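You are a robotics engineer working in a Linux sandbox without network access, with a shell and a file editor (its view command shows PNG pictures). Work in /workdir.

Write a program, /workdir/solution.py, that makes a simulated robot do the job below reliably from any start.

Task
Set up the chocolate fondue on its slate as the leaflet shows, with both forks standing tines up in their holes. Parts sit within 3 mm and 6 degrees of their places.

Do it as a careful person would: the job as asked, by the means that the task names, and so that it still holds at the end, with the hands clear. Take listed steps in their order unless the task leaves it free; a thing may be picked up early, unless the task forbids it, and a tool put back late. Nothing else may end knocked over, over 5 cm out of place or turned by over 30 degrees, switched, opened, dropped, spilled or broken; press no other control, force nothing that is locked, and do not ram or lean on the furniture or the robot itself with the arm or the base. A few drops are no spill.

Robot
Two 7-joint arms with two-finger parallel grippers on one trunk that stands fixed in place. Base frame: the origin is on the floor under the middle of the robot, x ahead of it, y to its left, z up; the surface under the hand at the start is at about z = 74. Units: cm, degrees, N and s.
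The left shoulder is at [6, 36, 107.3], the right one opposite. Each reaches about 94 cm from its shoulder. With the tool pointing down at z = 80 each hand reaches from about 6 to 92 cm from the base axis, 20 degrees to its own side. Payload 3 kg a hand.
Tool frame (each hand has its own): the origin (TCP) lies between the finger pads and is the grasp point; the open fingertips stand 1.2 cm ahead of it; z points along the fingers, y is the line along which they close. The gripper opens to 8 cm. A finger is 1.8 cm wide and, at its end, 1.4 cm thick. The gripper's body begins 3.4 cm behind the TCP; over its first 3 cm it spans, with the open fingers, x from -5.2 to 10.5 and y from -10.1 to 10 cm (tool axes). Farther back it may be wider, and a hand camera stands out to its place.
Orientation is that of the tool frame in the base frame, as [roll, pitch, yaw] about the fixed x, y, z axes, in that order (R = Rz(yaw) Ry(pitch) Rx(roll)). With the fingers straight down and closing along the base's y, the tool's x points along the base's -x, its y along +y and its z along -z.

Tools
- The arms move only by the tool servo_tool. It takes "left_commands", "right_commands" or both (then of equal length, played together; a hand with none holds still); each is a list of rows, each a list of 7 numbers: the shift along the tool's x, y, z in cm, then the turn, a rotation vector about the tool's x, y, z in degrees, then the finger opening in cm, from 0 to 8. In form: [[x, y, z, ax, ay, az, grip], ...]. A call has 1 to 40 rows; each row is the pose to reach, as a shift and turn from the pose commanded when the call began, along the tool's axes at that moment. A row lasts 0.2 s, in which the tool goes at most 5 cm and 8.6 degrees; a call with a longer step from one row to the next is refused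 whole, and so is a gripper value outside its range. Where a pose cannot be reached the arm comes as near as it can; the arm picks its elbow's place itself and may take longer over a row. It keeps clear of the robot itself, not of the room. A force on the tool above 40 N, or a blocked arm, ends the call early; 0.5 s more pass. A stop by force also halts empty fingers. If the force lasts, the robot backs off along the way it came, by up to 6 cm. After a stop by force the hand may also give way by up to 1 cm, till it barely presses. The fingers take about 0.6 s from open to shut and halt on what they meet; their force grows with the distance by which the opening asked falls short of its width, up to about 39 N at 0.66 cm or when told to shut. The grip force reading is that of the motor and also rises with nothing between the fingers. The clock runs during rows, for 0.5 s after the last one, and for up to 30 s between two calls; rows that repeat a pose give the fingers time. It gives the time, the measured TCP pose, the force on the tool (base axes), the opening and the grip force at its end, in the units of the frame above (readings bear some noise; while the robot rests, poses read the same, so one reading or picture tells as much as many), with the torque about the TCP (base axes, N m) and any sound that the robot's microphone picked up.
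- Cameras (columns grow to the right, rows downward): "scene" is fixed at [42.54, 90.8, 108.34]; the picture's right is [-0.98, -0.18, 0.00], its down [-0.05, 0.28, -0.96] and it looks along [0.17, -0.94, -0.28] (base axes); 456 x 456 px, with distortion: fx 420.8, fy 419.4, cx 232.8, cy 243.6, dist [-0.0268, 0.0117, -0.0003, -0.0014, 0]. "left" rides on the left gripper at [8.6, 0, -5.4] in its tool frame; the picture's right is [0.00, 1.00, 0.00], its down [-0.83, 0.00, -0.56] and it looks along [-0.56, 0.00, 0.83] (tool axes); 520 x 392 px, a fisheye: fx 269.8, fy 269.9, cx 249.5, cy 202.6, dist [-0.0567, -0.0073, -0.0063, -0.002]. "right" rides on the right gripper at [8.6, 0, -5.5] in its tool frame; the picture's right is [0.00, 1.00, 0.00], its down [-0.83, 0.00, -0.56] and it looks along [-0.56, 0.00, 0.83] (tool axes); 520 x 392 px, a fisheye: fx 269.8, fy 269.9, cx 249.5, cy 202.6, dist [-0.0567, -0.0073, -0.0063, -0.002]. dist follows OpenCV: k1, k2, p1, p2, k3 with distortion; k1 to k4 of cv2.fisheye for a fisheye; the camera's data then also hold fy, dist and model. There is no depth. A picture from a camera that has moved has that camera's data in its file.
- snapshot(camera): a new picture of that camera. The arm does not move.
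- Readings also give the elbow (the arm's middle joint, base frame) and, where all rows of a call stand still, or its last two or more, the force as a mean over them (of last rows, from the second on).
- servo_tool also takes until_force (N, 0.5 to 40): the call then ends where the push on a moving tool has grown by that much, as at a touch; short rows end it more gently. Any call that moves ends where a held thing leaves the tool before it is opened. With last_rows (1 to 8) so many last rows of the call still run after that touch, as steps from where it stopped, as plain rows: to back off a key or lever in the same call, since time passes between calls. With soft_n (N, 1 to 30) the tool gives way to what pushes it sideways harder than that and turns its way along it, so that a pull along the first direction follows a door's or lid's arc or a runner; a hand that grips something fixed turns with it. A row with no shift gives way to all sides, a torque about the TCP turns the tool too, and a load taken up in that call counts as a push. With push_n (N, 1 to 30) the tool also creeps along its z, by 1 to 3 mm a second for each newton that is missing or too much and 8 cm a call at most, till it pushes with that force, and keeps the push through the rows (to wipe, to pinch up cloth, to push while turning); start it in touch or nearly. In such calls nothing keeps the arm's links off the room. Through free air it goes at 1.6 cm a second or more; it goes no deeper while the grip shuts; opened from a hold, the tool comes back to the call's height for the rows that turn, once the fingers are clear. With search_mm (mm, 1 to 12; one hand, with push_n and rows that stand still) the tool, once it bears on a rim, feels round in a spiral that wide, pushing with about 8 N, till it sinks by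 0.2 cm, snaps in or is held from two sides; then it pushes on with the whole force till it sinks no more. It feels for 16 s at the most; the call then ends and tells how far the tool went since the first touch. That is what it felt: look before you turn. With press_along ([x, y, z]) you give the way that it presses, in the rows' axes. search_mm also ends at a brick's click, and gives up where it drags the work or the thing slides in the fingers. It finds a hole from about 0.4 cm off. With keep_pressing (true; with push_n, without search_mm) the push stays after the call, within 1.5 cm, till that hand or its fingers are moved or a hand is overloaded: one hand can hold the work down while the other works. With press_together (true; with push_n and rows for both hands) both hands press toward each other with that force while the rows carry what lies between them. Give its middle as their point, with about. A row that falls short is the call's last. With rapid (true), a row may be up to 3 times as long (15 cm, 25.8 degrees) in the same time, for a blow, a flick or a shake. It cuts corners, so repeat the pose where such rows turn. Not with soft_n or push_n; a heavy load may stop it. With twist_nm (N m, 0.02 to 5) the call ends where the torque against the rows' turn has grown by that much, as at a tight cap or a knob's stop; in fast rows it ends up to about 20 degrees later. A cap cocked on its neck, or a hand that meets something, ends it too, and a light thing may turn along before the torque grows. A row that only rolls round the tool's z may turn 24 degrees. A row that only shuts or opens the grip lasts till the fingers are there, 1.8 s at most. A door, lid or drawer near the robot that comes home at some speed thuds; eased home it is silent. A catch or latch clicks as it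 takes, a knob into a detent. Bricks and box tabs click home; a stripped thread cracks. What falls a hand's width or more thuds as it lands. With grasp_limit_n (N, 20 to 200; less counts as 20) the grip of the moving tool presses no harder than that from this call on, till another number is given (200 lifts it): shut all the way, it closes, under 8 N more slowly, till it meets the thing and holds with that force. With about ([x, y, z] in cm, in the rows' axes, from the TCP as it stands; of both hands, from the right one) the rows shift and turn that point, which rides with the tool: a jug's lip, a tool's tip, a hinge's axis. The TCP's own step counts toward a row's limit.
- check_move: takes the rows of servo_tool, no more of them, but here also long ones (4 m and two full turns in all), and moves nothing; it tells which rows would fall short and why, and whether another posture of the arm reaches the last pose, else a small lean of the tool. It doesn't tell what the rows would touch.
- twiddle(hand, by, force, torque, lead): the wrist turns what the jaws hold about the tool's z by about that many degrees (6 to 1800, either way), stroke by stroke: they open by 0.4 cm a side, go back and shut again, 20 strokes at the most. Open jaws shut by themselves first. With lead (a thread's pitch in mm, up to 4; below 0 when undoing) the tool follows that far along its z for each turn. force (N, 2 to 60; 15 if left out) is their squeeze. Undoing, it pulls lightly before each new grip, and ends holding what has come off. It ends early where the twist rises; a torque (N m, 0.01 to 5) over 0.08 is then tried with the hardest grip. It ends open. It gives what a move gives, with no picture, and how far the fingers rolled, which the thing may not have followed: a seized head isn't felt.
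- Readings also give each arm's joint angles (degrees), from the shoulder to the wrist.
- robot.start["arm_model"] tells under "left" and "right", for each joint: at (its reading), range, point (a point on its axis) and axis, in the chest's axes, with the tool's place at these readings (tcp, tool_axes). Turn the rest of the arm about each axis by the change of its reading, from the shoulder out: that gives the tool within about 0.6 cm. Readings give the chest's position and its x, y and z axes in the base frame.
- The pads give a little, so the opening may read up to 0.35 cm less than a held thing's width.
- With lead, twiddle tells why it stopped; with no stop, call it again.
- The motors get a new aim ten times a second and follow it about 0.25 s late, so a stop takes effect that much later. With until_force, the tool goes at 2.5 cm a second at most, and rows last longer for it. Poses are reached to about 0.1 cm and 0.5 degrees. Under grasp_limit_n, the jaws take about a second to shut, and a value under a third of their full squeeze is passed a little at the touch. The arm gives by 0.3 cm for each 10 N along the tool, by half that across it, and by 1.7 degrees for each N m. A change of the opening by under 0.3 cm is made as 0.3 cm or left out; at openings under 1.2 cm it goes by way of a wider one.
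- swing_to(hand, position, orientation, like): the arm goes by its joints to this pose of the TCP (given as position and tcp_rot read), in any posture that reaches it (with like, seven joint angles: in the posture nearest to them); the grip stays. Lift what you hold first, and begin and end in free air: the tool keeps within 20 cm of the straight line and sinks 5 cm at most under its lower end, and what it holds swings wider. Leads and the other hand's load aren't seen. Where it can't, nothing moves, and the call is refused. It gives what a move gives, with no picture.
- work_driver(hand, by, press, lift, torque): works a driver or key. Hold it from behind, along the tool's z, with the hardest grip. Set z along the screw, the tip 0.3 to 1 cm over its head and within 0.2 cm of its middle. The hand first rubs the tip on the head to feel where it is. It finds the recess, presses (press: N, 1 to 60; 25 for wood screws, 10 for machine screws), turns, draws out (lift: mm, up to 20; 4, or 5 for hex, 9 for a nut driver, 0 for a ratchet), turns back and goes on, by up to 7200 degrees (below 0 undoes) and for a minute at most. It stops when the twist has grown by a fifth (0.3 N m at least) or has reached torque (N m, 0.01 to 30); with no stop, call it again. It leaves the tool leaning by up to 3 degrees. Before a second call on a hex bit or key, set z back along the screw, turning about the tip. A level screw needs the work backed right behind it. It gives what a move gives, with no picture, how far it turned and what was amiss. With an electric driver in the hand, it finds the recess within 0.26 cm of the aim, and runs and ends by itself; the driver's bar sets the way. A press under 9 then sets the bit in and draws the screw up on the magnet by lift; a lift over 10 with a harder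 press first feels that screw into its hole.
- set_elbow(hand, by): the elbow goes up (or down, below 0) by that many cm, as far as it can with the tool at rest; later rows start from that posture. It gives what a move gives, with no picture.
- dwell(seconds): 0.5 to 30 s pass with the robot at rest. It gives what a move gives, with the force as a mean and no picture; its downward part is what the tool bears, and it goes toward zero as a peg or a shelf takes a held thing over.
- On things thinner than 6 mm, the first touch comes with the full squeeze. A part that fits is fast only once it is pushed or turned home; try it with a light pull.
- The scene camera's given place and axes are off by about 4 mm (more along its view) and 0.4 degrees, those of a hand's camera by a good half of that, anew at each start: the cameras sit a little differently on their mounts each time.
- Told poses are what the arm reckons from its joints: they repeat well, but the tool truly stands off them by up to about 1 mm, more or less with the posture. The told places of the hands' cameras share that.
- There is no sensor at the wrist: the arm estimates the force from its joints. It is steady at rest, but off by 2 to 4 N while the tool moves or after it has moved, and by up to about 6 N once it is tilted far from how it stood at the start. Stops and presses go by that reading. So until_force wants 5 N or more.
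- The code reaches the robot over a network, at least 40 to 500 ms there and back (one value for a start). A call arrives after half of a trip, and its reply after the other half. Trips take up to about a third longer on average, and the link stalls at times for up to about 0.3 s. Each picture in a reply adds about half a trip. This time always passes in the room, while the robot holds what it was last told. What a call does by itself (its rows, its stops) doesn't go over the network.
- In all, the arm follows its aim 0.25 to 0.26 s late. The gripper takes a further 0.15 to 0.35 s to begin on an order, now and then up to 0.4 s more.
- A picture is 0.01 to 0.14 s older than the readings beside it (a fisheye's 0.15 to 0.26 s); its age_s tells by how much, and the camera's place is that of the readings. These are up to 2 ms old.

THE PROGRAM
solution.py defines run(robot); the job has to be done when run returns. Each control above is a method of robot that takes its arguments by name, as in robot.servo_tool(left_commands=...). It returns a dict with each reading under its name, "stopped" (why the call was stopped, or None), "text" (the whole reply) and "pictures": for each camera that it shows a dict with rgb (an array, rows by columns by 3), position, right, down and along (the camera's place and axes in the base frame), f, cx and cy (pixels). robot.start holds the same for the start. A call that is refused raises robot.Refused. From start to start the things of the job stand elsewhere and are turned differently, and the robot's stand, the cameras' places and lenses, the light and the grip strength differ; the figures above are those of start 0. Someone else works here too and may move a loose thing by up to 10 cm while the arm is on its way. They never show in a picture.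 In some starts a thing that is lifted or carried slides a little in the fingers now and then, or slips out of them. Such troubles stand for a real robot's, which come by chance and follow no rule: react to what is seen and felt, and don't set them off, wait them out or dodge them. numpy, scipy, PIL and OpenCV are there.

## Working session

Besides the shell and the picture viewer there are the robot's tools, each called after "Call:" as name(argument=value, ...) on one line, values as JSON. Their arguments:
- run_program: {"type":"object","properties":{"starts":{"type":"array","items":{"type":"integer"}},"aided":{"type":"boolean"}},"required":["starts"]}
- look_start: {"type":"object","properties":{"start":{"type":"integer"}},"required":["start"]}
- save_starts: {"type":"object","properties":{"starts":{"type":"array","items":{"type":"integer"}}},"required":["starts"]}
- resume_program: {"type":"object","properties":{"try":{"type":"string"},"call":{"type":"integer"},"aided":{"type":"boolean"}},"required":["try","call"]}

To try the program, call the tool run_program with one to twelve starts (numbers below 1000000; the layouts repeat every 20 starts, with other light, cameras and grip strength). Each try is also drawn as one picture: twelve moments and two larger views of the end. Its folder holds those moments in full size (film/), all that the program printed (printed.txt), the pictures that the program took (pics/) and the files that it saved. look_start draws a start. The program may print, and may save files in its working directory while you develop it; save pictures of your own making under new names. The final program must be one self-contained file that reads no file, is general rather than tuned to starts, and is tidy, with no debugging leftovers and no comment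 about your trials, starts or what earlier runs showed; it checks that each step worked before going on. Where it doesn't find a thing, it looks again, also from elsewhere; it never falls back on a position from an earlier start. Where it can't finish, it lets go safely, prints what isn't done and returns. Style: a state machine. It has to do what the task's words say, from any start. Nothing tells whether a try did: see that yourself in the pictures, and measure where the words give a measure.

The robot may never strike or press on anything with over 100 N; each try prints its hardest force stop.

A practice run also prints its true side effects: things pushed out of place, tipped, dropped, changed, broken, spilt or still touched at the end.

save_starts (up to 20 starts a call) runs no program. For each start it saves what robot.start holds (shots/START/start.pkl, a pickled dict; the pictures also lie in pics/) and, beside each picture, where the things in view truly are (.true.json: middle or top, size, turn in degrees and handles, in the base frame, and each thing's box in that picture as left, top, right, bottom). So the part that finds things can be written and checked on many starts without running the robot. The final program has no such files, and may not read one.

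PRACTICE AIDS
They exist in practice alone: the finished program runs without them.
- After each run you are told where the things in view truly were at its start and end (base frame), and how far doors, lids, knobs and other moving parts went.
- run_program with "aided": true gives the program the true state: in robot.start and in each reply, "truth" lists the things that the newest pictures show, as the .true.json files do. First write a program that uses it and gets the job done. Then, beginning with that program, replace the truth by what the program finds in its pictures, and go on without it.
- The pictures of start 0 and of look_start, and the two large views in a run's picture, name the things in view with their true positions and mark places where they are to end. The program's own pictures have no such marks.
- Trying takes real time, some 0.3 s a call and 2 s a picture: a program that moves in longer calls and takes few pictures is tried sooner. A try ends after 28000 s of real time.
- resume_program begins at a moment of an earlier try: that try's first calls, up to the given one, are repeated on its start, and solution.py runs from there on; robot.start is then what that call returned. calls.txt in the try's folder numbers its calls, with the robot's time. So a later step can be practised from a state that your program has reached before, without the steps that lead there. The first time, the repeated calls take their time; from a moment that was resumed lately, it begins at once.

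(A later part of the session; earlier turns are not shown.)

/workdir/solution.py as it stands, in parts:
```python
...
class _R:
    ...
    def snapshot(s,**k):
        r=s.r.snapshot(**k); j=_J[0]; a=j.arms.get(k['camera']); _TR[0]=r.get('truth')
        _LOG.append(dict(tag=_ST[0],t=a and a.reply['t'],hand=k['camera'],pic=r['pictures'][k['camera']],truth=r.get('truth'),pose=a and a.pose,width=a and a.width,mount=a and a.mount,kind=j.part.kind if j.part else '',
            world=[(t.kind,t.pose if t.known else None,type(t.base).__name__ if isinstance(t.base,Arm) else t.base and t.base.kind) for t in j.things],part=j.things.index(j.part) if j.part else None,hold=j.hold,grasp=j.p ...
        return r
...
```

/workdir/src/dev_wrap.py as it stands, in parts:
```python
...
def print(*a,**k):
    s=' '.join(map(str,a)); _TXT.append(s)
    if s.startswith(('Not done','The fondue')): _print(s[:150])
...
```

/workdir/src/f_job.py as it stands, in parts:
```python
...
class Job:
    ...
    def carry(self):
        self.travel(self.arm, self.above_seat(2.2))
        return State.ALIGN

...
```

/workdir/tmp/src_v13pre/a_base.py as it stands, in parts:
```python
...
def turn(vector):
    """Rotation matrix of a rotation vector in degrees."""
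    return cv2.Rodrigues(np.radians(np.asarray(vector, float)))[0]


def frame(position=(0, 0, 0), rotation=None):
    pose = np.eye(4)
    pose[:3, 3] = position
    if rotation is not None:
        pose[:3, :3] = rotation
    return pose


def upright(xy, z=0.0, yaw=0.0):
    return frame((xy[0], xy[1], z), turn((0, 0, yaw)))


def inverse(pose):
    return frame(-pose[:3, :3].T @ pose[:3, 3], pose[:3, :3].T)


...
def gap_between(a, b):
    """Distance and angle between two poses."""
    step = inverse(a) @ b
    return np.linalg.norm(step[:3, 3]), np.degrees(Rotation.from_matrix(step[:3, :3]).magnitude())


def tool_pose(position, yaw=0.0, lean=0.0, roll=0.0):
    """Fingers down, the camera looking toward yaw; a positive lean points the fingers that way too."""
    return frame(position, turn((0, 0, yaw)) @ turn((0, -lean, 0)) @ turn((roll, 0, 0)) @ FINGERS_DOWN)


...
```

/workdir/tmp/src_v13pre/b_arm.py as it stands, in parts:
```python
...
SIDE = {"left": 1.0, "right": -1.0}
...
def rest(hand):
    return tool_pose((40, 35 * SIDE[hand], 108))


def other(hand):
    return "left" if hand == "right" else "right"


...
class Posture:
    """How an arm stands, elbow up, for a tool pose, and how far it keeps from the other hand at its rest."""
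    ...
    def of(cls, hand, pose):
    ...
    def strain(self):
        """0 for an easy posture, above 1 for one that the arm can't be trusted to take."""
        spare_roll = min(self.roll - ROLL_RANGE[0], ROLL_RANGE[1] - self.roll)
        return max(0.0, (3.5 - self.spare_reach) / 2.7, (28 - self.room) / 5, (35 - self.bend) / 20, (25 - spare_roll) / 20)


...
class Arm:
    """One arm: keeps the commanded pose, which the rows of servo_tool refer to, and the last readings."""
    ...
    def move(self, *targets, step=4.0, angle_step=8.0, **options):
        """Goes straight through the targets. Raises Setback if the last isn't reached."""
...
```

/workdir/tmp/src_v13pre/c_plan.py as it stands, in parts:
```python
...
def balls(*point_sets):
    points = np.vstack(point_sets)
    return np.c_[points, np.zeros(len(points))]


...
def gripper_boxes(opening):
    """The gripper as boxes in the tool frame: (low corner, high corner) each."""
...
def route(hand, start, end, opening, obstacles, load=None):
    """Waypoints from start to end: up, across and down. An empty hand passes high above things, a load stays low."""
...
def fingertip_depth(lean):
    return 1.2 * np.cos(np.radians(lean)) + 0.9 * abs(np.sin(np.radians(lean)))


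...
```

View /workdir/runs/017_start174/film.png

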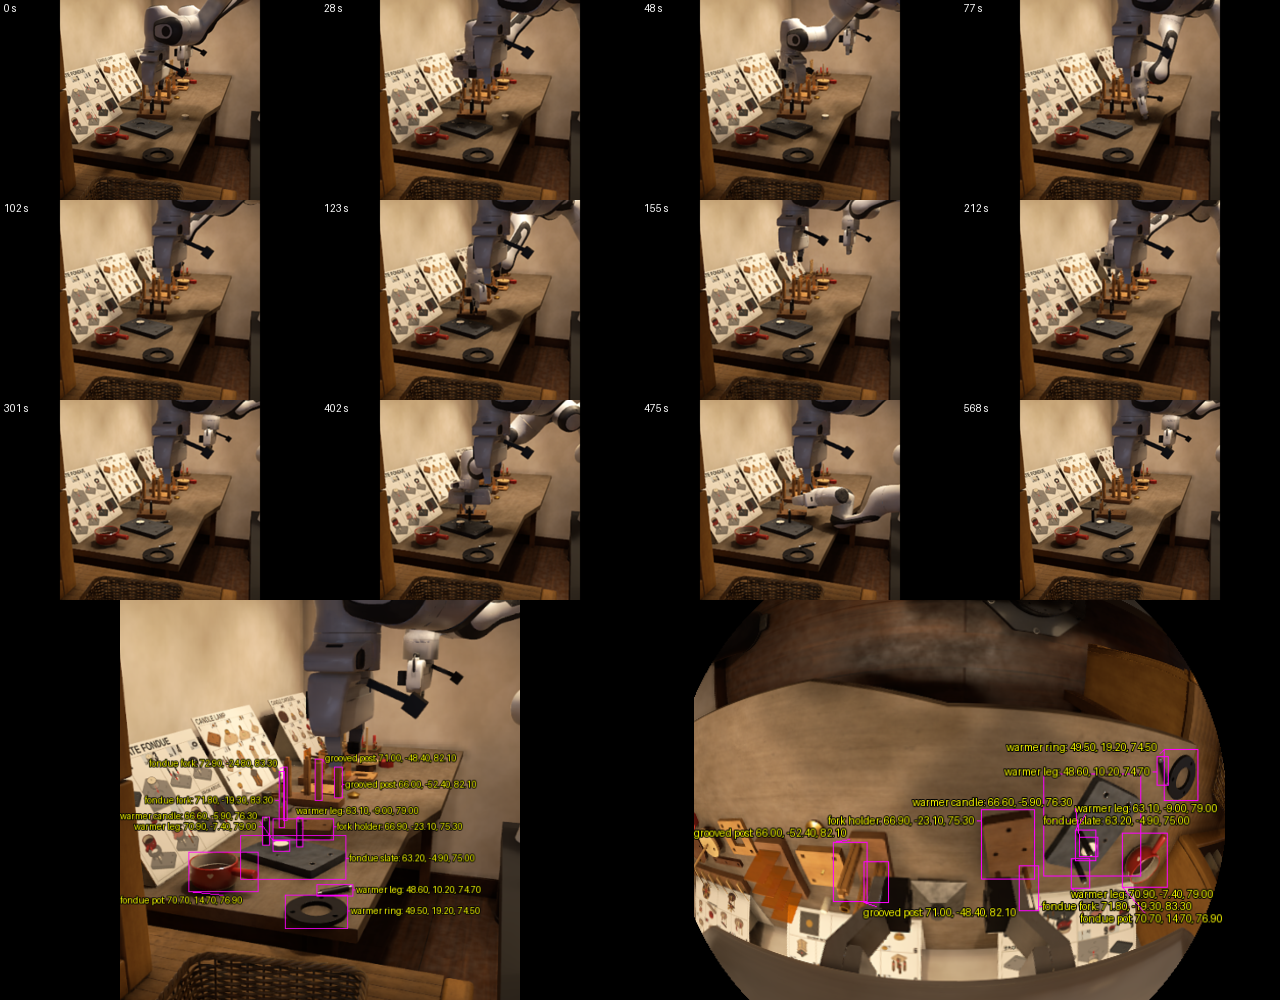

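```bash
cd /workdir && cat mkc.py ls4.py mc2.py; grep -h "SETBACK\|STOP" runs/01[0-7]*/dev.txt | sed 's/[0-9]\+/N/g' | cut -c1-110 | sort | uniq -c | sort -rn
```

```text
exec(open('ls1.py').read().split("if __name__")[0])
C=cases(*sys.argv[1:]); out=[]; seen={}
for c in C:
    if not c['truth']: continue
    t=min(c['truth'],key=lambda t:np.linalg.norm(t['centre'][:2]-c['spot'][:2,3]))['centre']
    key=(c['name'].split(':')[0],c['kind'],round(t[0]),round(t[1])); seen[key]=seen.get(key,0)+1
    if seen[key]<=2: out.append(c)
print(len(C),len(out)); pickle.dump(out,open('tmp/cases.pkl','wb'))
import sys,os
os.environ['OMP_NUM_THREADS']='1'
exec(open('ls1.py').read().split("if __name__")[0]); exec(open('src/f_job.py').read())
cv2.setNumThreads(1)
from multiprocessing import Pool
C=[c for c in pickle.load(open('tmp/cases.pkl','rb')) if c['kind'] in sys.argv[1].split(',')]
SL=slice(*map(int,sys.argv[2].split(':'))) if len(sys.argv)>2 else slice(0,3); RAD=22 if SL.stop==3 else 45
C=[c for c in C if len(c['es'])>=min(SL.stop,5) or SL.stop==3]
H={'leg':3.9,'fork':8.1,'candle':.9,'ring':.5,'pot':2.85}
_fit=fit; F=[]
def fit(v,p,*a,**k):
    f=_fit(v,p,*a,**k)
    if p[0][0] in H: F.append((f,f.pose@p[0][1]))
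    return f
def one(n):
    F.clear()
    c=C[n]; kind=c['kind']; vs=[V(e,I if e['mount'] is None else e['mount']) for e in c['es'][SL]]; t0=time.time()
    if not vs: return c['name']+' noviews'
    f=locate(vs,kind,c['spot'],surroundings(c['spot'],RAD,c['clutter']),c['seats'],c['known'])
    P=(rested(kind,f.pose) if rested.__code__.co_argcount==2 else rested(f.pose)) if f.support else None
    D=lambda P:min([np.linalg.norm(carry(P,(0,-2.6*(kind=='pot'),H[kind]))-t['centre']) for t in c['truth']]+[99])
    t=min(c['truth'],key=lambda t:np.linalg.norm(t['centre'][:2]-c['spot'][:2,3]))
    bad=max([(round(f.support,2),f.seen,round(D(Q),1)) for f,Q in F if D(Q)>1.5 and f.seen>=60 and can_rest(kind,Q,c['known'])]+[(0,0,0)])
    flag='MISS' if P is None else 'WRONG' if D(P)>.7 else ''
    return f"{c['name']} {kind} tilt{t['tilt']} z{t['centre'][2]} far{np.linalg.norm(t['centre'][:2]-c['spot'][:2,3]):.0f} -> "+('' if P is None else f'd{D(P):.2f} tilt{tilt_of(P):.0f} s{f.support:.2f}')+f' bad{bad[0]}/{bad[1]}@{bad[2]} {time.time()-t0:.0f}s {flag}'
with Pool(2) as p:
    for l in p.imap(one,range(len(C))): print(l,flush=True)
exec(open('mc1.py').read().split("if __name__")[0])
def G(kind,leans,places,obl=(0,),rolls=(0,)):
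    for lean in leans:
        for z in places:
            r=.62 if kind=='leg' else .53
            for o in obl:
              for ro in rolls:
                rise=fingertip_depth(90-abs(lean))-r+.08+ (2.55*np.sin(np.radians(abs(ro))))*0
                p=tool_pose((rise,0,z),0 if lean<0 else 180,lean)
                yield frame((0,0,z))@frame(rotation=turn((o,0,ro)))@frame((0,0,-z))@p, 2.3+1.8*np.sin(np.radians(abs(o)))
for kind in('leg','fork'):
    R=[]
    pl=(6.0,5.2) if kind=='leg' else (5.6,); wide=(6.2,5.2,4.2) if kind=='leg' else (4.4,5.8,8.5,10.5,12.5); allp=wide if kind=='leg' else wide+(1,2.7)
    L0=(-75,-82,-68,65,75); L1=(-82,-68,-55,-42,42,55,68,82)
    sets=[(L0,pl),(L1,pl),(L0,wide),(L1,wide),(L1,allp),(L1,wide,(0,25,-25)),(L1,allp,(0,25,-25,45,-45))]
    for i in range(50):
        P,things,cl,free,z=sample(kind); obs=np.vstack([cl]+[body(*t) for t in things])
        Qs=(P,P@frame((0,0,LEG_LENGTH),turn((180,0,0))))[:1+(kind=='leg')]
        R.append([any(effort(h,Q@g,kind,j,obs)<99 for Q in Qs for h in SIDE for g,j in G(kind,*s)) for s in sets])
    print(kind,np.mean(R,0))
     76     SETBACK forced drop
     12     SETBACK the arm falls short of its aim
     11     SETBACK the fork's end isn't felt
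     11     SETBACK no clear way
      9     SETBACK the fingers missed the leg
      8     SETBACK the leg isn't seen in the fingers
      7     STOP stopped in row N (right hand): the held thing left the tool; the commanded pose is now the measured o
      7     SETBACK stopped in row N (right hand): the held thing left the tool; the commanded pose is now the measure
      6     STOP stopped in row N (right hand): the force on the tool passed its limit at N N (the readings are from a
      6     SETBACK the slate isn't where it was
      6     SETBACK stopped in row N (right hand): the force on the tool passed its limit at N N (the readings are fro
      4     STOP stopped in row N (left hand): the force on the tool passed its limit at N N (the readings are from af
      4     SETBACK stopped in row N (left hand): the force on the tool passed its limit at N N (the readings are from
      3     SETBACK the fingers missed the fork
      1     STOP stopped in row N (right hand): the arm was blocked; the commanded pose is now the measured one
      1     STOP stopped in row N (right hand): the arm was blocked (forearm on something outside); the commanded pose
      1     STOP stopped in row N (left hand): the held thing left the tool; the commanded pose is now the measured on
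      1     STOP stopped in row N (left hand): the arm was blocked; the commanded pose is now the measured one
      1     STOP stopped in row N (left hand): the arm was blocked (hand on something outside); the commanded pose is 
      1     SETBACK the leg has slipped out
      1     SETBACK the fork has slipped out
      1     SETBACK stopped in row N (right hand): the arm was blocked; the commanded pose is now the measured one
      1     SETBACK stopped in row N (right hand): the arm was blocked (forearm on something outside); the commanded p
      1     SETBACK stopped in row N (left hand): the held thing left the tool; the commanded pose is now the measured
      1     SETBACK stopped in row N (left hand): the force on the tool changed by as much as was asked; the commanded
      1     SETBACK stopped in row N (left hand): the arm was blocked; the commanded pose is now the measured one
      1     SETBACK stopped in row N (left hand): the arm was blocked (hand on something outside); the commanded pose 
```

```bash
cd /workdir && for f in $(grep -l "held thing left\|has slipped out\|isn't seen in the fingers" runs/0*/dev.txt); do echo "== $f: $(tail -1 $f | cut -c1-100)"; grep -B1 -A14 "STOP.*held thing left\|SETBACK.*has slipped out" $f | grep "^carry\|^lift\|^align\|^insert\|^feel\|STOP\|SETBACK\|LOCATE\|truth" | cut -c1-170 | head -8; done; ls runs | grep -c start; cat mc1.py
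```

```text
== runs/009_start112/dev.txt: Not done: leg 1, leg 2, leg 3, ring, pot, fork 1, fork 2 (stopped in row 13 (left hand): the held th
carry leg 1 t101.6
    STOP stopped in row 13 (left hand): the held thing left the tool; the commanded pose is now the measured one
    SETBACK stopped in row 13 (left hand): the held thing left the tool; the commanded pose is now the measured one
== runs/009_start113/dev.txt: The fondue is set up.
carry ring t241.5
    STOP stopped in row 5 (left hand): the held thing left the tool; the commanded pose is now the measured one
    SETBACK stopped in row 5 (left hand): the held thing left the tool; the commanded pose is now the measured one
== runs/009_start115/dev.txt: Not done: ring, pot, fork 1, fork 2 (not found: ring).
insert ring t308.3
    STOP stopped in row 1 (right hand): the held thing left the tool; the commanded pose is now the measured one
    SETBACK stopped in row 1 (right hand): the held thing left the tool; the commanded pose is now the measured one
== runs/010_start114/dev.txt: The fondue is set up.
carry leg 1 t102.5
    STOP stopped in row 4 (right hand): the held thing left the tool; the commanded pose is now the measured one
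    SETBACK stopped in row 4 (right hand): the held thing left the tool; the commanded pose is now the measured one
== runs/011_start3/dev.txt: Not done: leg 3, ring, pot, fork 1, fork 2 (not found: leg).
    SETBACK the leg has slipped out
== runs/012_start1/dev.txt: Not done: fork 2 (no hand can get at the fork).
== runs/012_start2/dev.txt: The fondue is set up.
== runs/012_start3/dev.txt: Not done: fork 2 (no hand can get at the fork).
feel leg 3 t271.6
    STOP stopped in row 1 (right hand): the held thing left the tool; the commanded pose is now the measured one
    SETBACK stopped in row 1 (right hand): the held thing left the tool; the commanded pose is now the measured one
    LOCATE leg 3 0.71 191 [74.93  2.77 75.15] [0.01 0.   1.  ]
      truth [([75.0, 2.7, 79.0], -27.0, 0), ([79.7, -3.8, 79.0], -99.0, 0), ([71.8, -4.6, 79.0], -39.0, 0)]
== runs/012_start7/dev.txt: Not done: fork 2 (no hand can get at the fork).
== runs/014_start11/dev.txt: Not done: fork 2 (no hand can get at the fork).
carry leg 3 t245.6
    STOP stopped in row 13 (right hand): the held thing left the tool; the commanded pose is now the measured one
    SETBACK stopped in row 13 (right hand): the held thing left the tool; the commanded pose is now the measured one
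    LOCATE leg 3 0.77 216 [58.28 -6.95 74.61] [-0.19 -0.98  0.02]
== runs/014_start13/dev.txt: Not done: fork 2 (no hand can get at the fork).
align fork 1 t640.9
    SETBACK the fork has slipped out
== runs/015_start142/dev.txt: The fondue is set up.
carry leg 2 t165.1
    STOP stopped in row 5 (right hand): the held thing left the tool; the commanded pose is now the measured one
    SETBACK stopped in row 5 (right hand): the held thing left the tool; the commanded pose is now the measured one
    LOCATE leg 3 0.85 193 [ 63.72 -17.49  75.71] [-0. -0.  1.]
      truth [([63.7, -17.6, 79.6], -108.0, 0), ([62.2, -23.0, 79.6], -106.0, 0), ([68.7, 2.7, 79.0], -34.0, 0)]
== runs/016_start144/dev.txt: The fondue is set up.
carry leg 1 t137.8
    STOP stopped in row 19 (right hand): the held thing left the tool; the commanded pose is now the measured one
    SETBACK stopped in row 19 (right hand): the held thing left the tool; the commanded pose is now the measured one
    LOCATE leg 3 0.63 132 [ 57.25 -21.34  76.69] [-0.03  0.1   0.99]
      truth [([57.3, -16.3, 79.6], -87.0, 0), ([57.5, -21.9, 79.6], -87.0, 0), ([57.1, -2.6, 74.7], -139.0, 90)]
carry leg 3 t641.2
    STOP stopped in row 4 (right hand): the held thing left the tool; the commanded pose is now the measured one
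    SETBACK stopped in row 4 (right hand): the held thing left the tool; the commanded pose is now the measured one
== runs/016_start155/dev.txt: Not done: leg 1, leg 2, leg 3, ring, pot, fork 1, fork 2 (not found: leg).
carry leg 1 t127.3
    STOP stopped in row 15 (right hand): the held thing left the tool; the commanded pose is now the measured one
    SETBACK stopped in row 15 (right hand): the held thing left the tool; the commanded pose is now the measured one
    LOCATE leg 3 0.0 0 [56.59 -3.67 79.6 ] [-0.  0.  1.]
      truth [([61.0, -19.4, 79.6], -78.0, 0), ([62.2, -24.9, 79.6], -78.0, 0), ([56.8, -6.5, 74.7], -115.0, 90)]
    LOCATE leg 7 0.0 0 [56.59 -3.67 79.6 ] [-0.  0.  1.]
== runs/016_start160/dev.txt: The fondue is set up.
carry pot t309.5
    STOP stopped in row 19 (left hand): the held thing left the tool; the commanded pose is now the measured one
    SETBACK stopped in row 19 (left hand): the held thing left the tool; the commanded pose is now the measured one
    LOCATE pot 3 0.83 366 [72.84 20.68 74.04] [-0.03  0.01  1.  ]
      truth [([75.3, 20.3, 76.9], 80.0, 0)]
89
exec(open('dv.py').read()); exec(open('src/f_job.py').read())
import sys,glob
rng=np.random.default_rng(0); W={}
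for d in sorted(glob.glob('runs/011*')+glob.glob('runs/010*')):
    L=pickle.load(open(d+'/log.pkl','rb')); e=L[9]; W[d]=([(a,p) for a,p,_ in e['world']],e['clutter'])
def sample(kind):
    while True:
        w,cl=W[rng.choice(list(W))]; sl=Thing('slate',None,w[0][1]); ho=Thing('holder',None,w[1][1]); st=leaflet(sl); so=slots(ho)
        n=rng.integers(1,4) if kind=='leg' else rng.integers(6,8)
        things=w[:2]+[(s.kind,s.pose) for s in st[:n]]+([w[2],w[3]] if kind=='leg' else [])
        mine=[s for s in so if s.kind==kind]; rng.shuffle(mine); left=(3-n) if kind=='leg' else 7-n
        things+=[(s.kind,s.pose) for s in mine[1:1+left]]+([(s.kind,s.pose) for s in so[3:]] if kind=='leg' else [])
        free=[s for s in st[n:] if s.kind==kind]+mine[:1]+mine[1+left:]
        u=np.clip(rng.uniform(-.3,1.4),0,1); p=(1-u)*mine[0].pose[:3,3]+u*st[n].pose[:3,3]+np.r_[rng.normal(0,4,2),0]
        z=next(h for h in (2.6,2.0,0) if h==0 or occupied(np.array([[*p[:2],74+h-.1]]),w[1:2] if h>2 else w[:1],0)[0])
        P=upright(p,74+z+.62,rng.uniform(0,360))@frame(rotation=turn((0,-90,0)))@frame(-UP*RODS[kind])
        if not occupied(body(kind,P)[:,:3],things,.5).any(): return P,things,cl,free,z
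if __name__=='__main__':
  for kind in('leg','fork'):
    R=[]
    for i in range(60):
        P,things,cl,free,z=sample(kind); obs=np.vstack([cl]+[body(*t) for t in things])
        Qs=(P,P@frame((0,0,LEG_LENGTH),turn((180,0,0))))[:1+(kind=='leg')]
        pick=any(effort(h,Q@g.pose,kind,g.jaws,obs)<99 for Q in Qs for h in SIDE for g in lying_grasps(kind))
        full=pick and any(best_plan(kind,Q,s,obs,{'left':0,'right':0},[]) for Q in Qs for s in free)
        R.append((z,pick,full))
    R=np.array(R,float); print(kind,R[:,1:].mean(0),{z:(int((R[:,0]==z).sum()),R[R[:,0]==z,1:].mean(0)) for z in(0,2,2.6)})
```

```bash
cd /workdir && cp -r src tmp/src_v14 && (time python mc1.py) 2>&1 | tail -6 & cd /workdir && (time python mc2.py) 2>&1 | tail -6; wait
```

```text
leg [0.72 0.68] {0: (18, array([0.61, 0.61])), 2: (28, array([0.82, 0.82])), 2.6: (14, array([0.64, 0.5 ]))}
fork [0.65 0.62] {0: (22, array([0.41, 0.36])), 2: (21, array([0.62, 0.57])), 2.6: (17, array([1., 1.]))}

real	0m19.859s
user	0m18.224s
sys	0m0.212s
leg [0.62 0.7  0.7  0.72 0.72 0.8  0.88]
fork [0.44 0.44 0.66 0.74 0.78 0.8  0.84]

real	0m21.675s
user	0m19.902s
sys	0m0.240s
```

```bash
cd /workdir && cat > ho1.py <<'P'
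exec(open('dv.py').read())
def gballs(pose,opening):
    pts=[]
    for lo,hi in gripper_boxes(opening):
        ax=[np.linspace(a,b,int((b-a)/.7)+2) for a,b in zip(lo,hi)]
        pts.append(np.array(list(product(*ax))))
    return balls(carry(pose,np.vstack(pts)))
def gap(A,B,wa,wb):
    boxes=gripper_boxes(wb); local=carry(inverse(B),gballs(A,wa)[:,:3])
    beyond=np.maximum(boxes[:,0]-local[:,None],local[:,None]-boxes[:,1])
    s=np.linalg.norm(np.maximum(beyond,0),axis=2)+np.minimum(beyond.max(axis=2),0)
    return s[:,:5].min(), s[:,5:].min()
if __name__=='__main__':
  for z in (1.5,2.3,3.1,3.9):
    print('z',z)
    for la in (50,60,72,82,98,108,-72,-82,-98,-108,-120,-132):
        A=tool_pose((fingertip_depth(abs(90-abs(la)))-.54,0,z),180*(la>0),la)
        print('  ',la,[tuple(np.round(gap(A,tool_pose((0,0,7.8-1.9),0,lb),1.3,2.6),1).tolist()) for lb in (0,8,15,22,30)])
  for hand in SIDE:
    for la,lb in ((72,22),(82,8),(108,8),(-98,22),(-120,8),(-132,8)):
        A=tool_pose((.7,0,2.3),180*(la>0),la); B=tool_pose((0,0,5.9),0,lb); R=[]
        for x,y,h,psi in product((48,54,60),(0,),(100,106),range(-60,61,20)):
            P=upright((x,y),h,SIDE[hand]*(90+psi))@frame(rotation=turn((0,-(abs(la)-lb)/2,0)))
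            a,b=Posture.of(hand,P@A),Posture.of(other(hand),P@B)
            R.append((round(max(a.strain(),b.strain())+.001*abs(psi),3),x,h,psi,round(a.roll),round(a.bend),round(b.roll),round(b.bend)))
        print(hand,la,lb,sorted(R)[:3])
P
python ho1.py
```

```text
z 1.5
   50 [(-0.4, -0.2), (0.1, 0.1), (0.7, 0.4), (1.2, 0.6), (1.7, 0.6)]
   60 [(0.2, 1.0), (1.1, 1.3), (1.6, 1.4), (2.1, 1.3), (2.5, 1.2)]
   72 [(1.6, 1.9), (2.2, 2.0), (2.6, 2.1), (3.1, 2.0), (3.6, 1.9)]
   82 [(2.5, 2.1), (3.1, 2.2), (3.6, 2.3), (4.1, 2.2), (4.7, 2.1)]
   98 [(4.2, 2.1), (5.0, 2.1), (5.5, 2.0), (6.0, 1.9), (6.1, 1.9)]
   108 [(5.3, 2.0), (6.1, 1.9), (6.5, 1.9), (6.3, 1.8), (6.2, 1.7)]
   -72 [(-1.1, 1.9), (-1.0, 2.0), (-1.0, 2.1), (-0.8, 2.0), (-0.1, 1.9)]
   -82 [(-1.2, 2.1), (-0.4, 2.2), (0.2, 2.3), (0.8, 2.2), (1.5, 2.1)]
   -98 [(1.4, 2.1), (2.2, 2.1), (2.9, 2.0), (3.6, 1.9), (4.5, 1.9)]
   -108 [(3.2, 2.0), (4.0, 1.9), (4.8, 1.9), (5.6, 1.8), (6.2, 1.7)]
   -120 [(5.3, 1.8), (6.2, 1.8), (6.4, 1.8), (6.3, 1.7), (6.2, 1.6)]
   -132 [(6.3, 1.7), (6.4, 1.8), (6.4, 1.8), (6.4, 1.8), (6.3, 1.7)]
z 2.3
   50 [(-0.9, -0.2), (-0.7, 0.2), (-0.1, 0.6), (0.6, 0.9), (1.0, 0.9)]
   60 [(-0.3, 1.0), (0.4, 1.0), (1.0, 1.1), (1.4, 1.2), (1.9, 1.3)]
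   72 [(0.9, 1.2), (1.5, 1.3), (2.0, 1.4), (2.5, 1.4), (3.1, 1.4)]
   82 [(2.0, 1.3), (2.6, 1.4), (3.1, 1.5), (3.6, 1.4), (4.2, 1.3)]
   98 [(3.4, 1.3), (4.2, 1.3), (4.9, 1.2), (5.5, 1.1), (5.5, 1.1)]
   108 [(4.5, 1.2), (5.4, 1.2), (5.7, 1.1), (5.6, 1.0), (5.5, 0.9)]
   -72 [(-1.1, 1.2), (-1.2, 1.3), (-1.2, 1.4), (-0.5, 1.4), (0.2, 1.4)]
   -82 [(-1.2, 1.3), (-0.3, 1.4), (0.2, 1.5), (0.9, 1.4), (1.7, 1.3)]
   -98 [(1.3, 1.3), (2.1, 1.3), (2.8, 1.2), (3.5, 1.1), (4.4, 1.1)]
   -108 [(2.9, 1.2), (3.8, 1.2), (4.5, 1.1), (5.3, 1.0), (5.5, 0.9)]
   -120 [(4.9, 1.0), (5.6, 1.0), (5.6, 1.0), (5.6, 1.0), (5.5, 0.9)]
   -132 [(5.5, 0.9), (5.6, 1.0), (5.6, 1.0), (5.6, 1.0), (5.6, 1.0)]
z 3.1
   50 [(-1.1, 0.2), (-1.1, 0.3), (-0.5, 0.2), (0.1, 0.3), (0.4, 0.4)]
   60 [(-0.8, 0.3), (-0.2, 0.4), (0.3, 0.5), (0.8, 0.5), (1.4, 0.6)]
   72 [(0.3, 0.5), (1.1, 0.5), (1.6, 0.6), (2.2, 0.7), (2.8, 0.7)]
   82 [(1.2, 0.6), (2.0, 0.6), (2.6, 0.7), (3.2, 0.6), (3.8, 0.6)]
   98 [(2.6, 0.5), (3.4, 0.5), (4.2, 0.4), (4.9, 0.3), (4.8, 0.3)]
   108 [(3.7, 0.4), (4.6, 0.4), (4.9, 0.3), (4.9, 0.3), (4.8, 0.2)]
   -72 [(-1.1, 0.5), (-1.1, 0.5), (-1.0, 0.6), (-0.3, 0.7), (0.4, 0.7)]
   -82 [(-1.1, 0.6), (-0.2, 0.6), (0.4, 0.7), (1.0, 0.6), (1.8, 0.6)]
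   -98 [(1.2, 0.5), (1.9, 0.5), (2.6, 0.4), (3.4, 0.3), (4.3, 0.3)]
   -108 [(2.7, 0.4), (3.5, 0.4), (4.3, 0.3), (4.9, 0.3), (4.8, 0.2)]
   -120 [(4.5, 0.2), (4.9, 0.3), (4.9, 0.3), (4.9, 0.3), (4.8, 0.2)]
   -132 [(4.7, 0.1), (4.8, 0.2), (4.9, 0.3), (4.9, 0.3), (4.9, 0.3)]
z 3.9
   50 [(-1.4, -0.0), (-1.2, -0.1), (-0.9, -0.2), (-0.3, -0.3), (0.3, -0.2)]
   60 [(-1.0, -0.0), (-0.7, 0.0), (-0.1, -0.0), (0.6, -0.1), (1.3, -0.1)]
   72 [(-0.4, -0.1), (0.3, -0.0), (1.0, 0.1), (1.6, 0.0), (2.3, -0.0)]
   82 [(0.5, -0.1), (1.2, -0.0), (1.8, -0.0), (2.4, -0.1), (3.2, -0.1)]
   98 [(1.8, -0.3), (2.7, -0.3), (3.5, -0.4), (4.2, -0.3), (4.1, -0.2)]
   108 [(3.0, -0.4), (3.9, -0.4), (4.2, -0.4), (4.1, -0.5), (4.1, -0.5)]
   -72 [(-1.1, -0.1), (-1.0, -0.0), (-0.7, 0.1), (-0.0, 0.0), (0.6, -0.0)]
   -82 [(-1.0, -0.1), (-0.1, -0.0), (0.5, -0.0), (1.1, -0.1), (1.9, -0.1)]
   -98 [(1.2, -0.3), (1.8, -0.3), (2.5, -0.4), (3.3, -0.3), (4.1, -0.2)]
   -108 [(2.4, -0.4), (3.3, -0.4), (4.0, -0.4), (4.1, -0.5), (4.1, -0.5)]
   -120 [(4.0, -0.5), (4.1, -0.5), (4.1, -0.5), (4.1, -0.5), (4.1, -0.5)]
   -132 [(3.9, -0.2), (4.0, -0.3), (4.1, -0.4), (4.1, -0.5), (4.2, -0.4)]
left 72 22 [(0.0, 48, 100, 0, -112, 40, -108, 43), (0.0, 48, 106, 0, -102, 43, -99, 48), (0.0, 54, 100, 0, -110, 43, -108, 47)]
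left 82 8 [(0.0, 48, 100, 0, -109, 38, -107, 43), (0.0, 48, 106, 0, -99, 42, -98, 48), (0.0, 54, 100, 0, -107, 42, -107, 47)]
left 108 8 [(0.0, 48, 100, 0, -126, 46, -124, 51), (0.0, 48, 106, 0, -116, 47, -115, 53), (0.0, 54, 100, 0, -123, 49, -123, 54)]
left -98 22 [(0.0, 48, 100, 0, 53, 48, -124, 52), (0.0, 48, 106, 0, 62, 48, -115, 53), (0.0, 54, 100, 0, 55, 50, -123, 55)]
left -120 8 [(0.0, 48, 100, 0, 48, 50, -131, 56), (0.0, 48, 106, 0, 57, 50, -121, 57), (0.0, 54, 100, 0, 51, 53, -129, 58)]
left -132 8 [(0.0, 48, 100, 0, 43, 56, -136, 62), (0.0, 48, 106, 0, 51, 55, -127, 62), (0.0, 54, 100, 0, 46, 58, -134, 63)]
right 72 22 [(0.0, 48, 100, 0, -112, 40, -108, 43), (0.0, 48, 106, 0, -102, 43, -99, 48), (0.0, 54, 100, 0, -110, 43, -108, 47)]
right 82 8 [(0.0, 48, 100, 0, -109, 38, -107, 43), (0.0, 48, 106, 0, -99, 42, -98, 48), (0.0, 54, 100, 0, -107, 42, -107, 47)]
right 108 8 [(0.0, 48, 100, 0, -126, 46, -124, 51), (0.0, 48, 106, 0, -116, 47, -115, 53), (0.0, 54, 100, 0, -123, 49, -123, 54)]
right -98 22 [(0.0, 48, 100, 0, 53, 48, -124, 52), (0.0, 48, 106, 0, 62, 48, -115, 53), (0.0, 54, 100, 0, 55, 50, -123, 55)]
right -120 8 [(0.0, 48, 100, 0, 48, 50, -131, 56), (0.0, 48, 106, 0, 57, 50, -121, 57), (0.0, 54, 100, 0, 51, 53, -129, 58)]
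right -132 8 [(0.0, 48, 100, 0, 43, 56, -136, 62), (0.0, 48, 106, 0, 51, 55, -127, 62), (0.0, 54, 100, 0, 46, 58, -134, 63)]
```

```bash
cd /workdir && cat src/a_base.py src/b_arm.py src/c_plan.py > solution.py && cat >> solution.py <<'P'

def run(robot):
    np.set_printoptions(precision=2,suppress=True,linewidth=200)
    arms={h:Arm(robot,h) for h in SIDE}; far=np.array([[300,0,0,0.]])
    def go(a,t): 
        w=route(a.hand,a.aim,t,a.opening,far)
        if w is None: print('no way'); return
        if w: a.move(*w)
    for h in SIDE: go(arms[h],rest(h))
    for hand,la,z,lb in (('right',82,2.3,8),('right',72,3.0,8),('right',-98,3.0,8),('left',-132,2.3,8),('left',108,1.6,22)):
        a,b=arms[hand],arms[other(hand)]; a.opening=1.3; b.opening=3.0
        A=tool_pose((.9,0,z),180*(la>0),la); B=tool_pose((0,0,5.9),0,lb)
        P=upright((54,0),104,SIDE[hand]*90)@frame(rotation=turn((0,-(abs(la)-lb)/2,0)))
        try:
            go(a,P@A); go(b,P@B@frame((0,0,-15)))
            print(hand,la,z,lb,'elbows',a.reply[a.hand+'_elbow'],Posture.of(a.hand,P@A).elbow,b.reply[b.hand+'_elbow'],a.reply[a.hand+'_joint angles'],b.reply[b.hand+'_joint angles'])
            r=robot.check_move(**{b.hand+'_commands':[[0,0,d,0,0,0,3] for d in (5,10,12,13,14,15,16,17)]}); print(r['text'][:500])
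            try: b.move(P@B,step=1.5)
            except Setback as e: print('SETBACK',e)
            print(gap_between(b.pose,P@B),gap_between(a.pose,P@A),b.reply[b.hand+'_contact_force'],b.reply[a.hand+'_contact_force'])
            robot.snapshot(camera=b.hand)
            b.move(P@B@frame((0,0,-15))); go(b,rest(b.hand)); go(a,rest(a.hand))
        except Setback as e: print('SETBACK2',e)
P
```

```text
(no output)
```

Call:
run_program(starts=[2], aided=true)

```text
start 2: the program ran to its end; ended at 136 s after 38 calls; force stops 0; side effects: none; picture: runs/018_start2/film.png
truly, at the start (base frame, cm): fondue slate middle [65.0, 0.8, 75.0], turned -79.0 degrees; warmer leg middle [63.7, -17.6, 79.6], turned -106.0 degrees; warmer leg middle [62.2, -23.0, 79.6], turned -106.0 degrees; warmer leg middle [57.7, -18.8, 79.6], turned -106.0 degrees; fondue fork middle [69.0, -19.2, 83.3], turned -106.0 degrees; fondue fork middle [67.4, -24.5, 83.3], turned -106.0 degrees; warmer candle middle [50.7, -8.4, 74.9], turned 14.0 degrees; warmer ring middle [50.7, 24.4, 74.5], turned -112.0 degrees; fondue pot middle [70.3, 21.9, 76.9], turned -175.0 degrees; fork holder middle [62.9, -20.3, 75.3], turned -106.0 degrees; grooved post middle [66.0, -42.4, 82.1], turned 90.0 degrees; grooved post middle [71.0, -38.4, 82.1], turned 180.0 degrees; fondue leaflet middle [92.8, 6.4, 87.3], turned -89.0 degrees; grooved post middle [76.0, -42.4, 82.1], turned 90.0 degrees; grooved post middle [81.0, -38.4, 82.1], turned 90.0 degrees; post holder middle [73.5, -40.4, 75.2], turned -90.0 degrees
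truly, at the end (base frame, cm): fondue slate middle [65.0, 0.8, 75.0], turned -79.0 degrees; warmer leg middle [63.7, -17.6, 79.6], turned -106.0 degrees; warmer leg middle [62.2, -23.0, 79.6], turned -106.0 degrees; warmer leg middle [57.7, -18.8, 79.6], turned -106.0 degrees; fondue fork middle [69.0, -19.2, 83.3], turned -106.0 degrees; fondue fork middle [67.4, -24.5, 83.3], turned -106.0 degrees; warmer candle middle [50.7, -8.4, 74.9], turned 14.0 degrees; warmer ring middle [50.7, 24.4, 74.5], turned -112.0 degrees; fondue pot middle [70.3, 21.9, 76.9], turned -175.0 degrees; grooved post middle [66.0, -42.4, 82.1], turned 90.0 degrees; grooved post middle [71.0, -38.4, 82.1], turned 180.0 degrees; fork holder middle [62.9, -20.3, 75.3], turned -106.0 degrees; chimney cap middle [63.3, -51.8, 75.0], turned -90.0 degrees; grooved post middle [76.0, -42.4, 82.1], turned 90.0 degrees
right 82 2.3 8 elbows [14.58, -31.21, 138.4] [ 14.55 -30.94 138.41] [7.3, 37.22, 139.89] [19.1, 3.0, 11.7, 123.7, 59.2, 43.8, -100.5] [24.5, -13.1, -11.8, 122.9, 45.6, 66.1, -95.0]
every row is in reach
(np.float64(0.03552160689539858), np.float64(0.21007090313479637)) (np.float64(0.04630102661536926), np.float64(0.39837406079702675)) [0.3, -2.2, 1.6] [-0.5, -2.2, -1.0]
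right 72 3.0 8 elbows [14.39, -31.19, 138.48] [ 14.32 -30.91 138.47] [7.5, 36.8, 139.89] [20.1, 2.7, 11.5, 122.4, 51.0, 43.7, -93.3] [24.5, -12.6, -9.1, 119.9, 40.2, 66.3, -89.0]
every row is in reach
(np.float64(0.03585131052959069), np.float64(0.26734401880553)) (np.float64(0.06669878140245361), np.float64(0.3836187976690386)) [0.1, -1.4, 0.3] [0.0, -0.5, -1.3]
no way
right -98 3.0 8 elbows [-7.1, -37.39, 137.19] [ 14.89 -30.9  138.31] [7.69, 37.99, 139.9] [4.4, -38.4, -2.5, 153.0, -1.5, 65.3, 3.0] [26.2, -12.9, -17.7, 126.8, 54.0, 67.3, -104.3]
every row is in reach
(np.float64(0.0281362636013944), np.float64(0.099999999999977)) (np.float64(39.10208517792117), np.float64(101.40251928708001)) [0.3, -3.6, 2.5] [0.2, 0.1, -1.3]
no way
left -132 2.3 8 elbows [-7.1, 37.09, 137.2] [ 16.56  30.86 137.77] [10.81, -37.79, 139.59] [3.8, -38.4, -1.8, 153.0, -1.4, 65.3, 3.0] [26.4, -6.8, -26.9, 132.2, 70.7, 76.9, -123.7]
every row is in reach
(np.float64(0.030130679703253192), np.float64(0.21033832562873972)) (np.float64(39.22052358802656), np.float64(109.23596032870071)) [0.7, -2.0, -2.1] [1.4, -0.4, -0.7]
left 108 1.6 22 elbows [16.0, 31.69, 138.1] [ 15.84  31.22 138.07] [9.2, -38.1, 139.71] [14.6, 4.9, 11.6, 126.3, 85.6, 53.8, -124.2] [27.4, -10.2, -23.9, 130.5, 66.1, 72.3, -116.7]
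every row is in reach
(np.float64(0.05883971953946445), np.float64(0.15415069045796848)) (np.float64(0.07903991817567585), np.float64(0.2548169981879115)) [-0.2, -1.6, -3.0] [-0.6, -2.5, 2.4]
```

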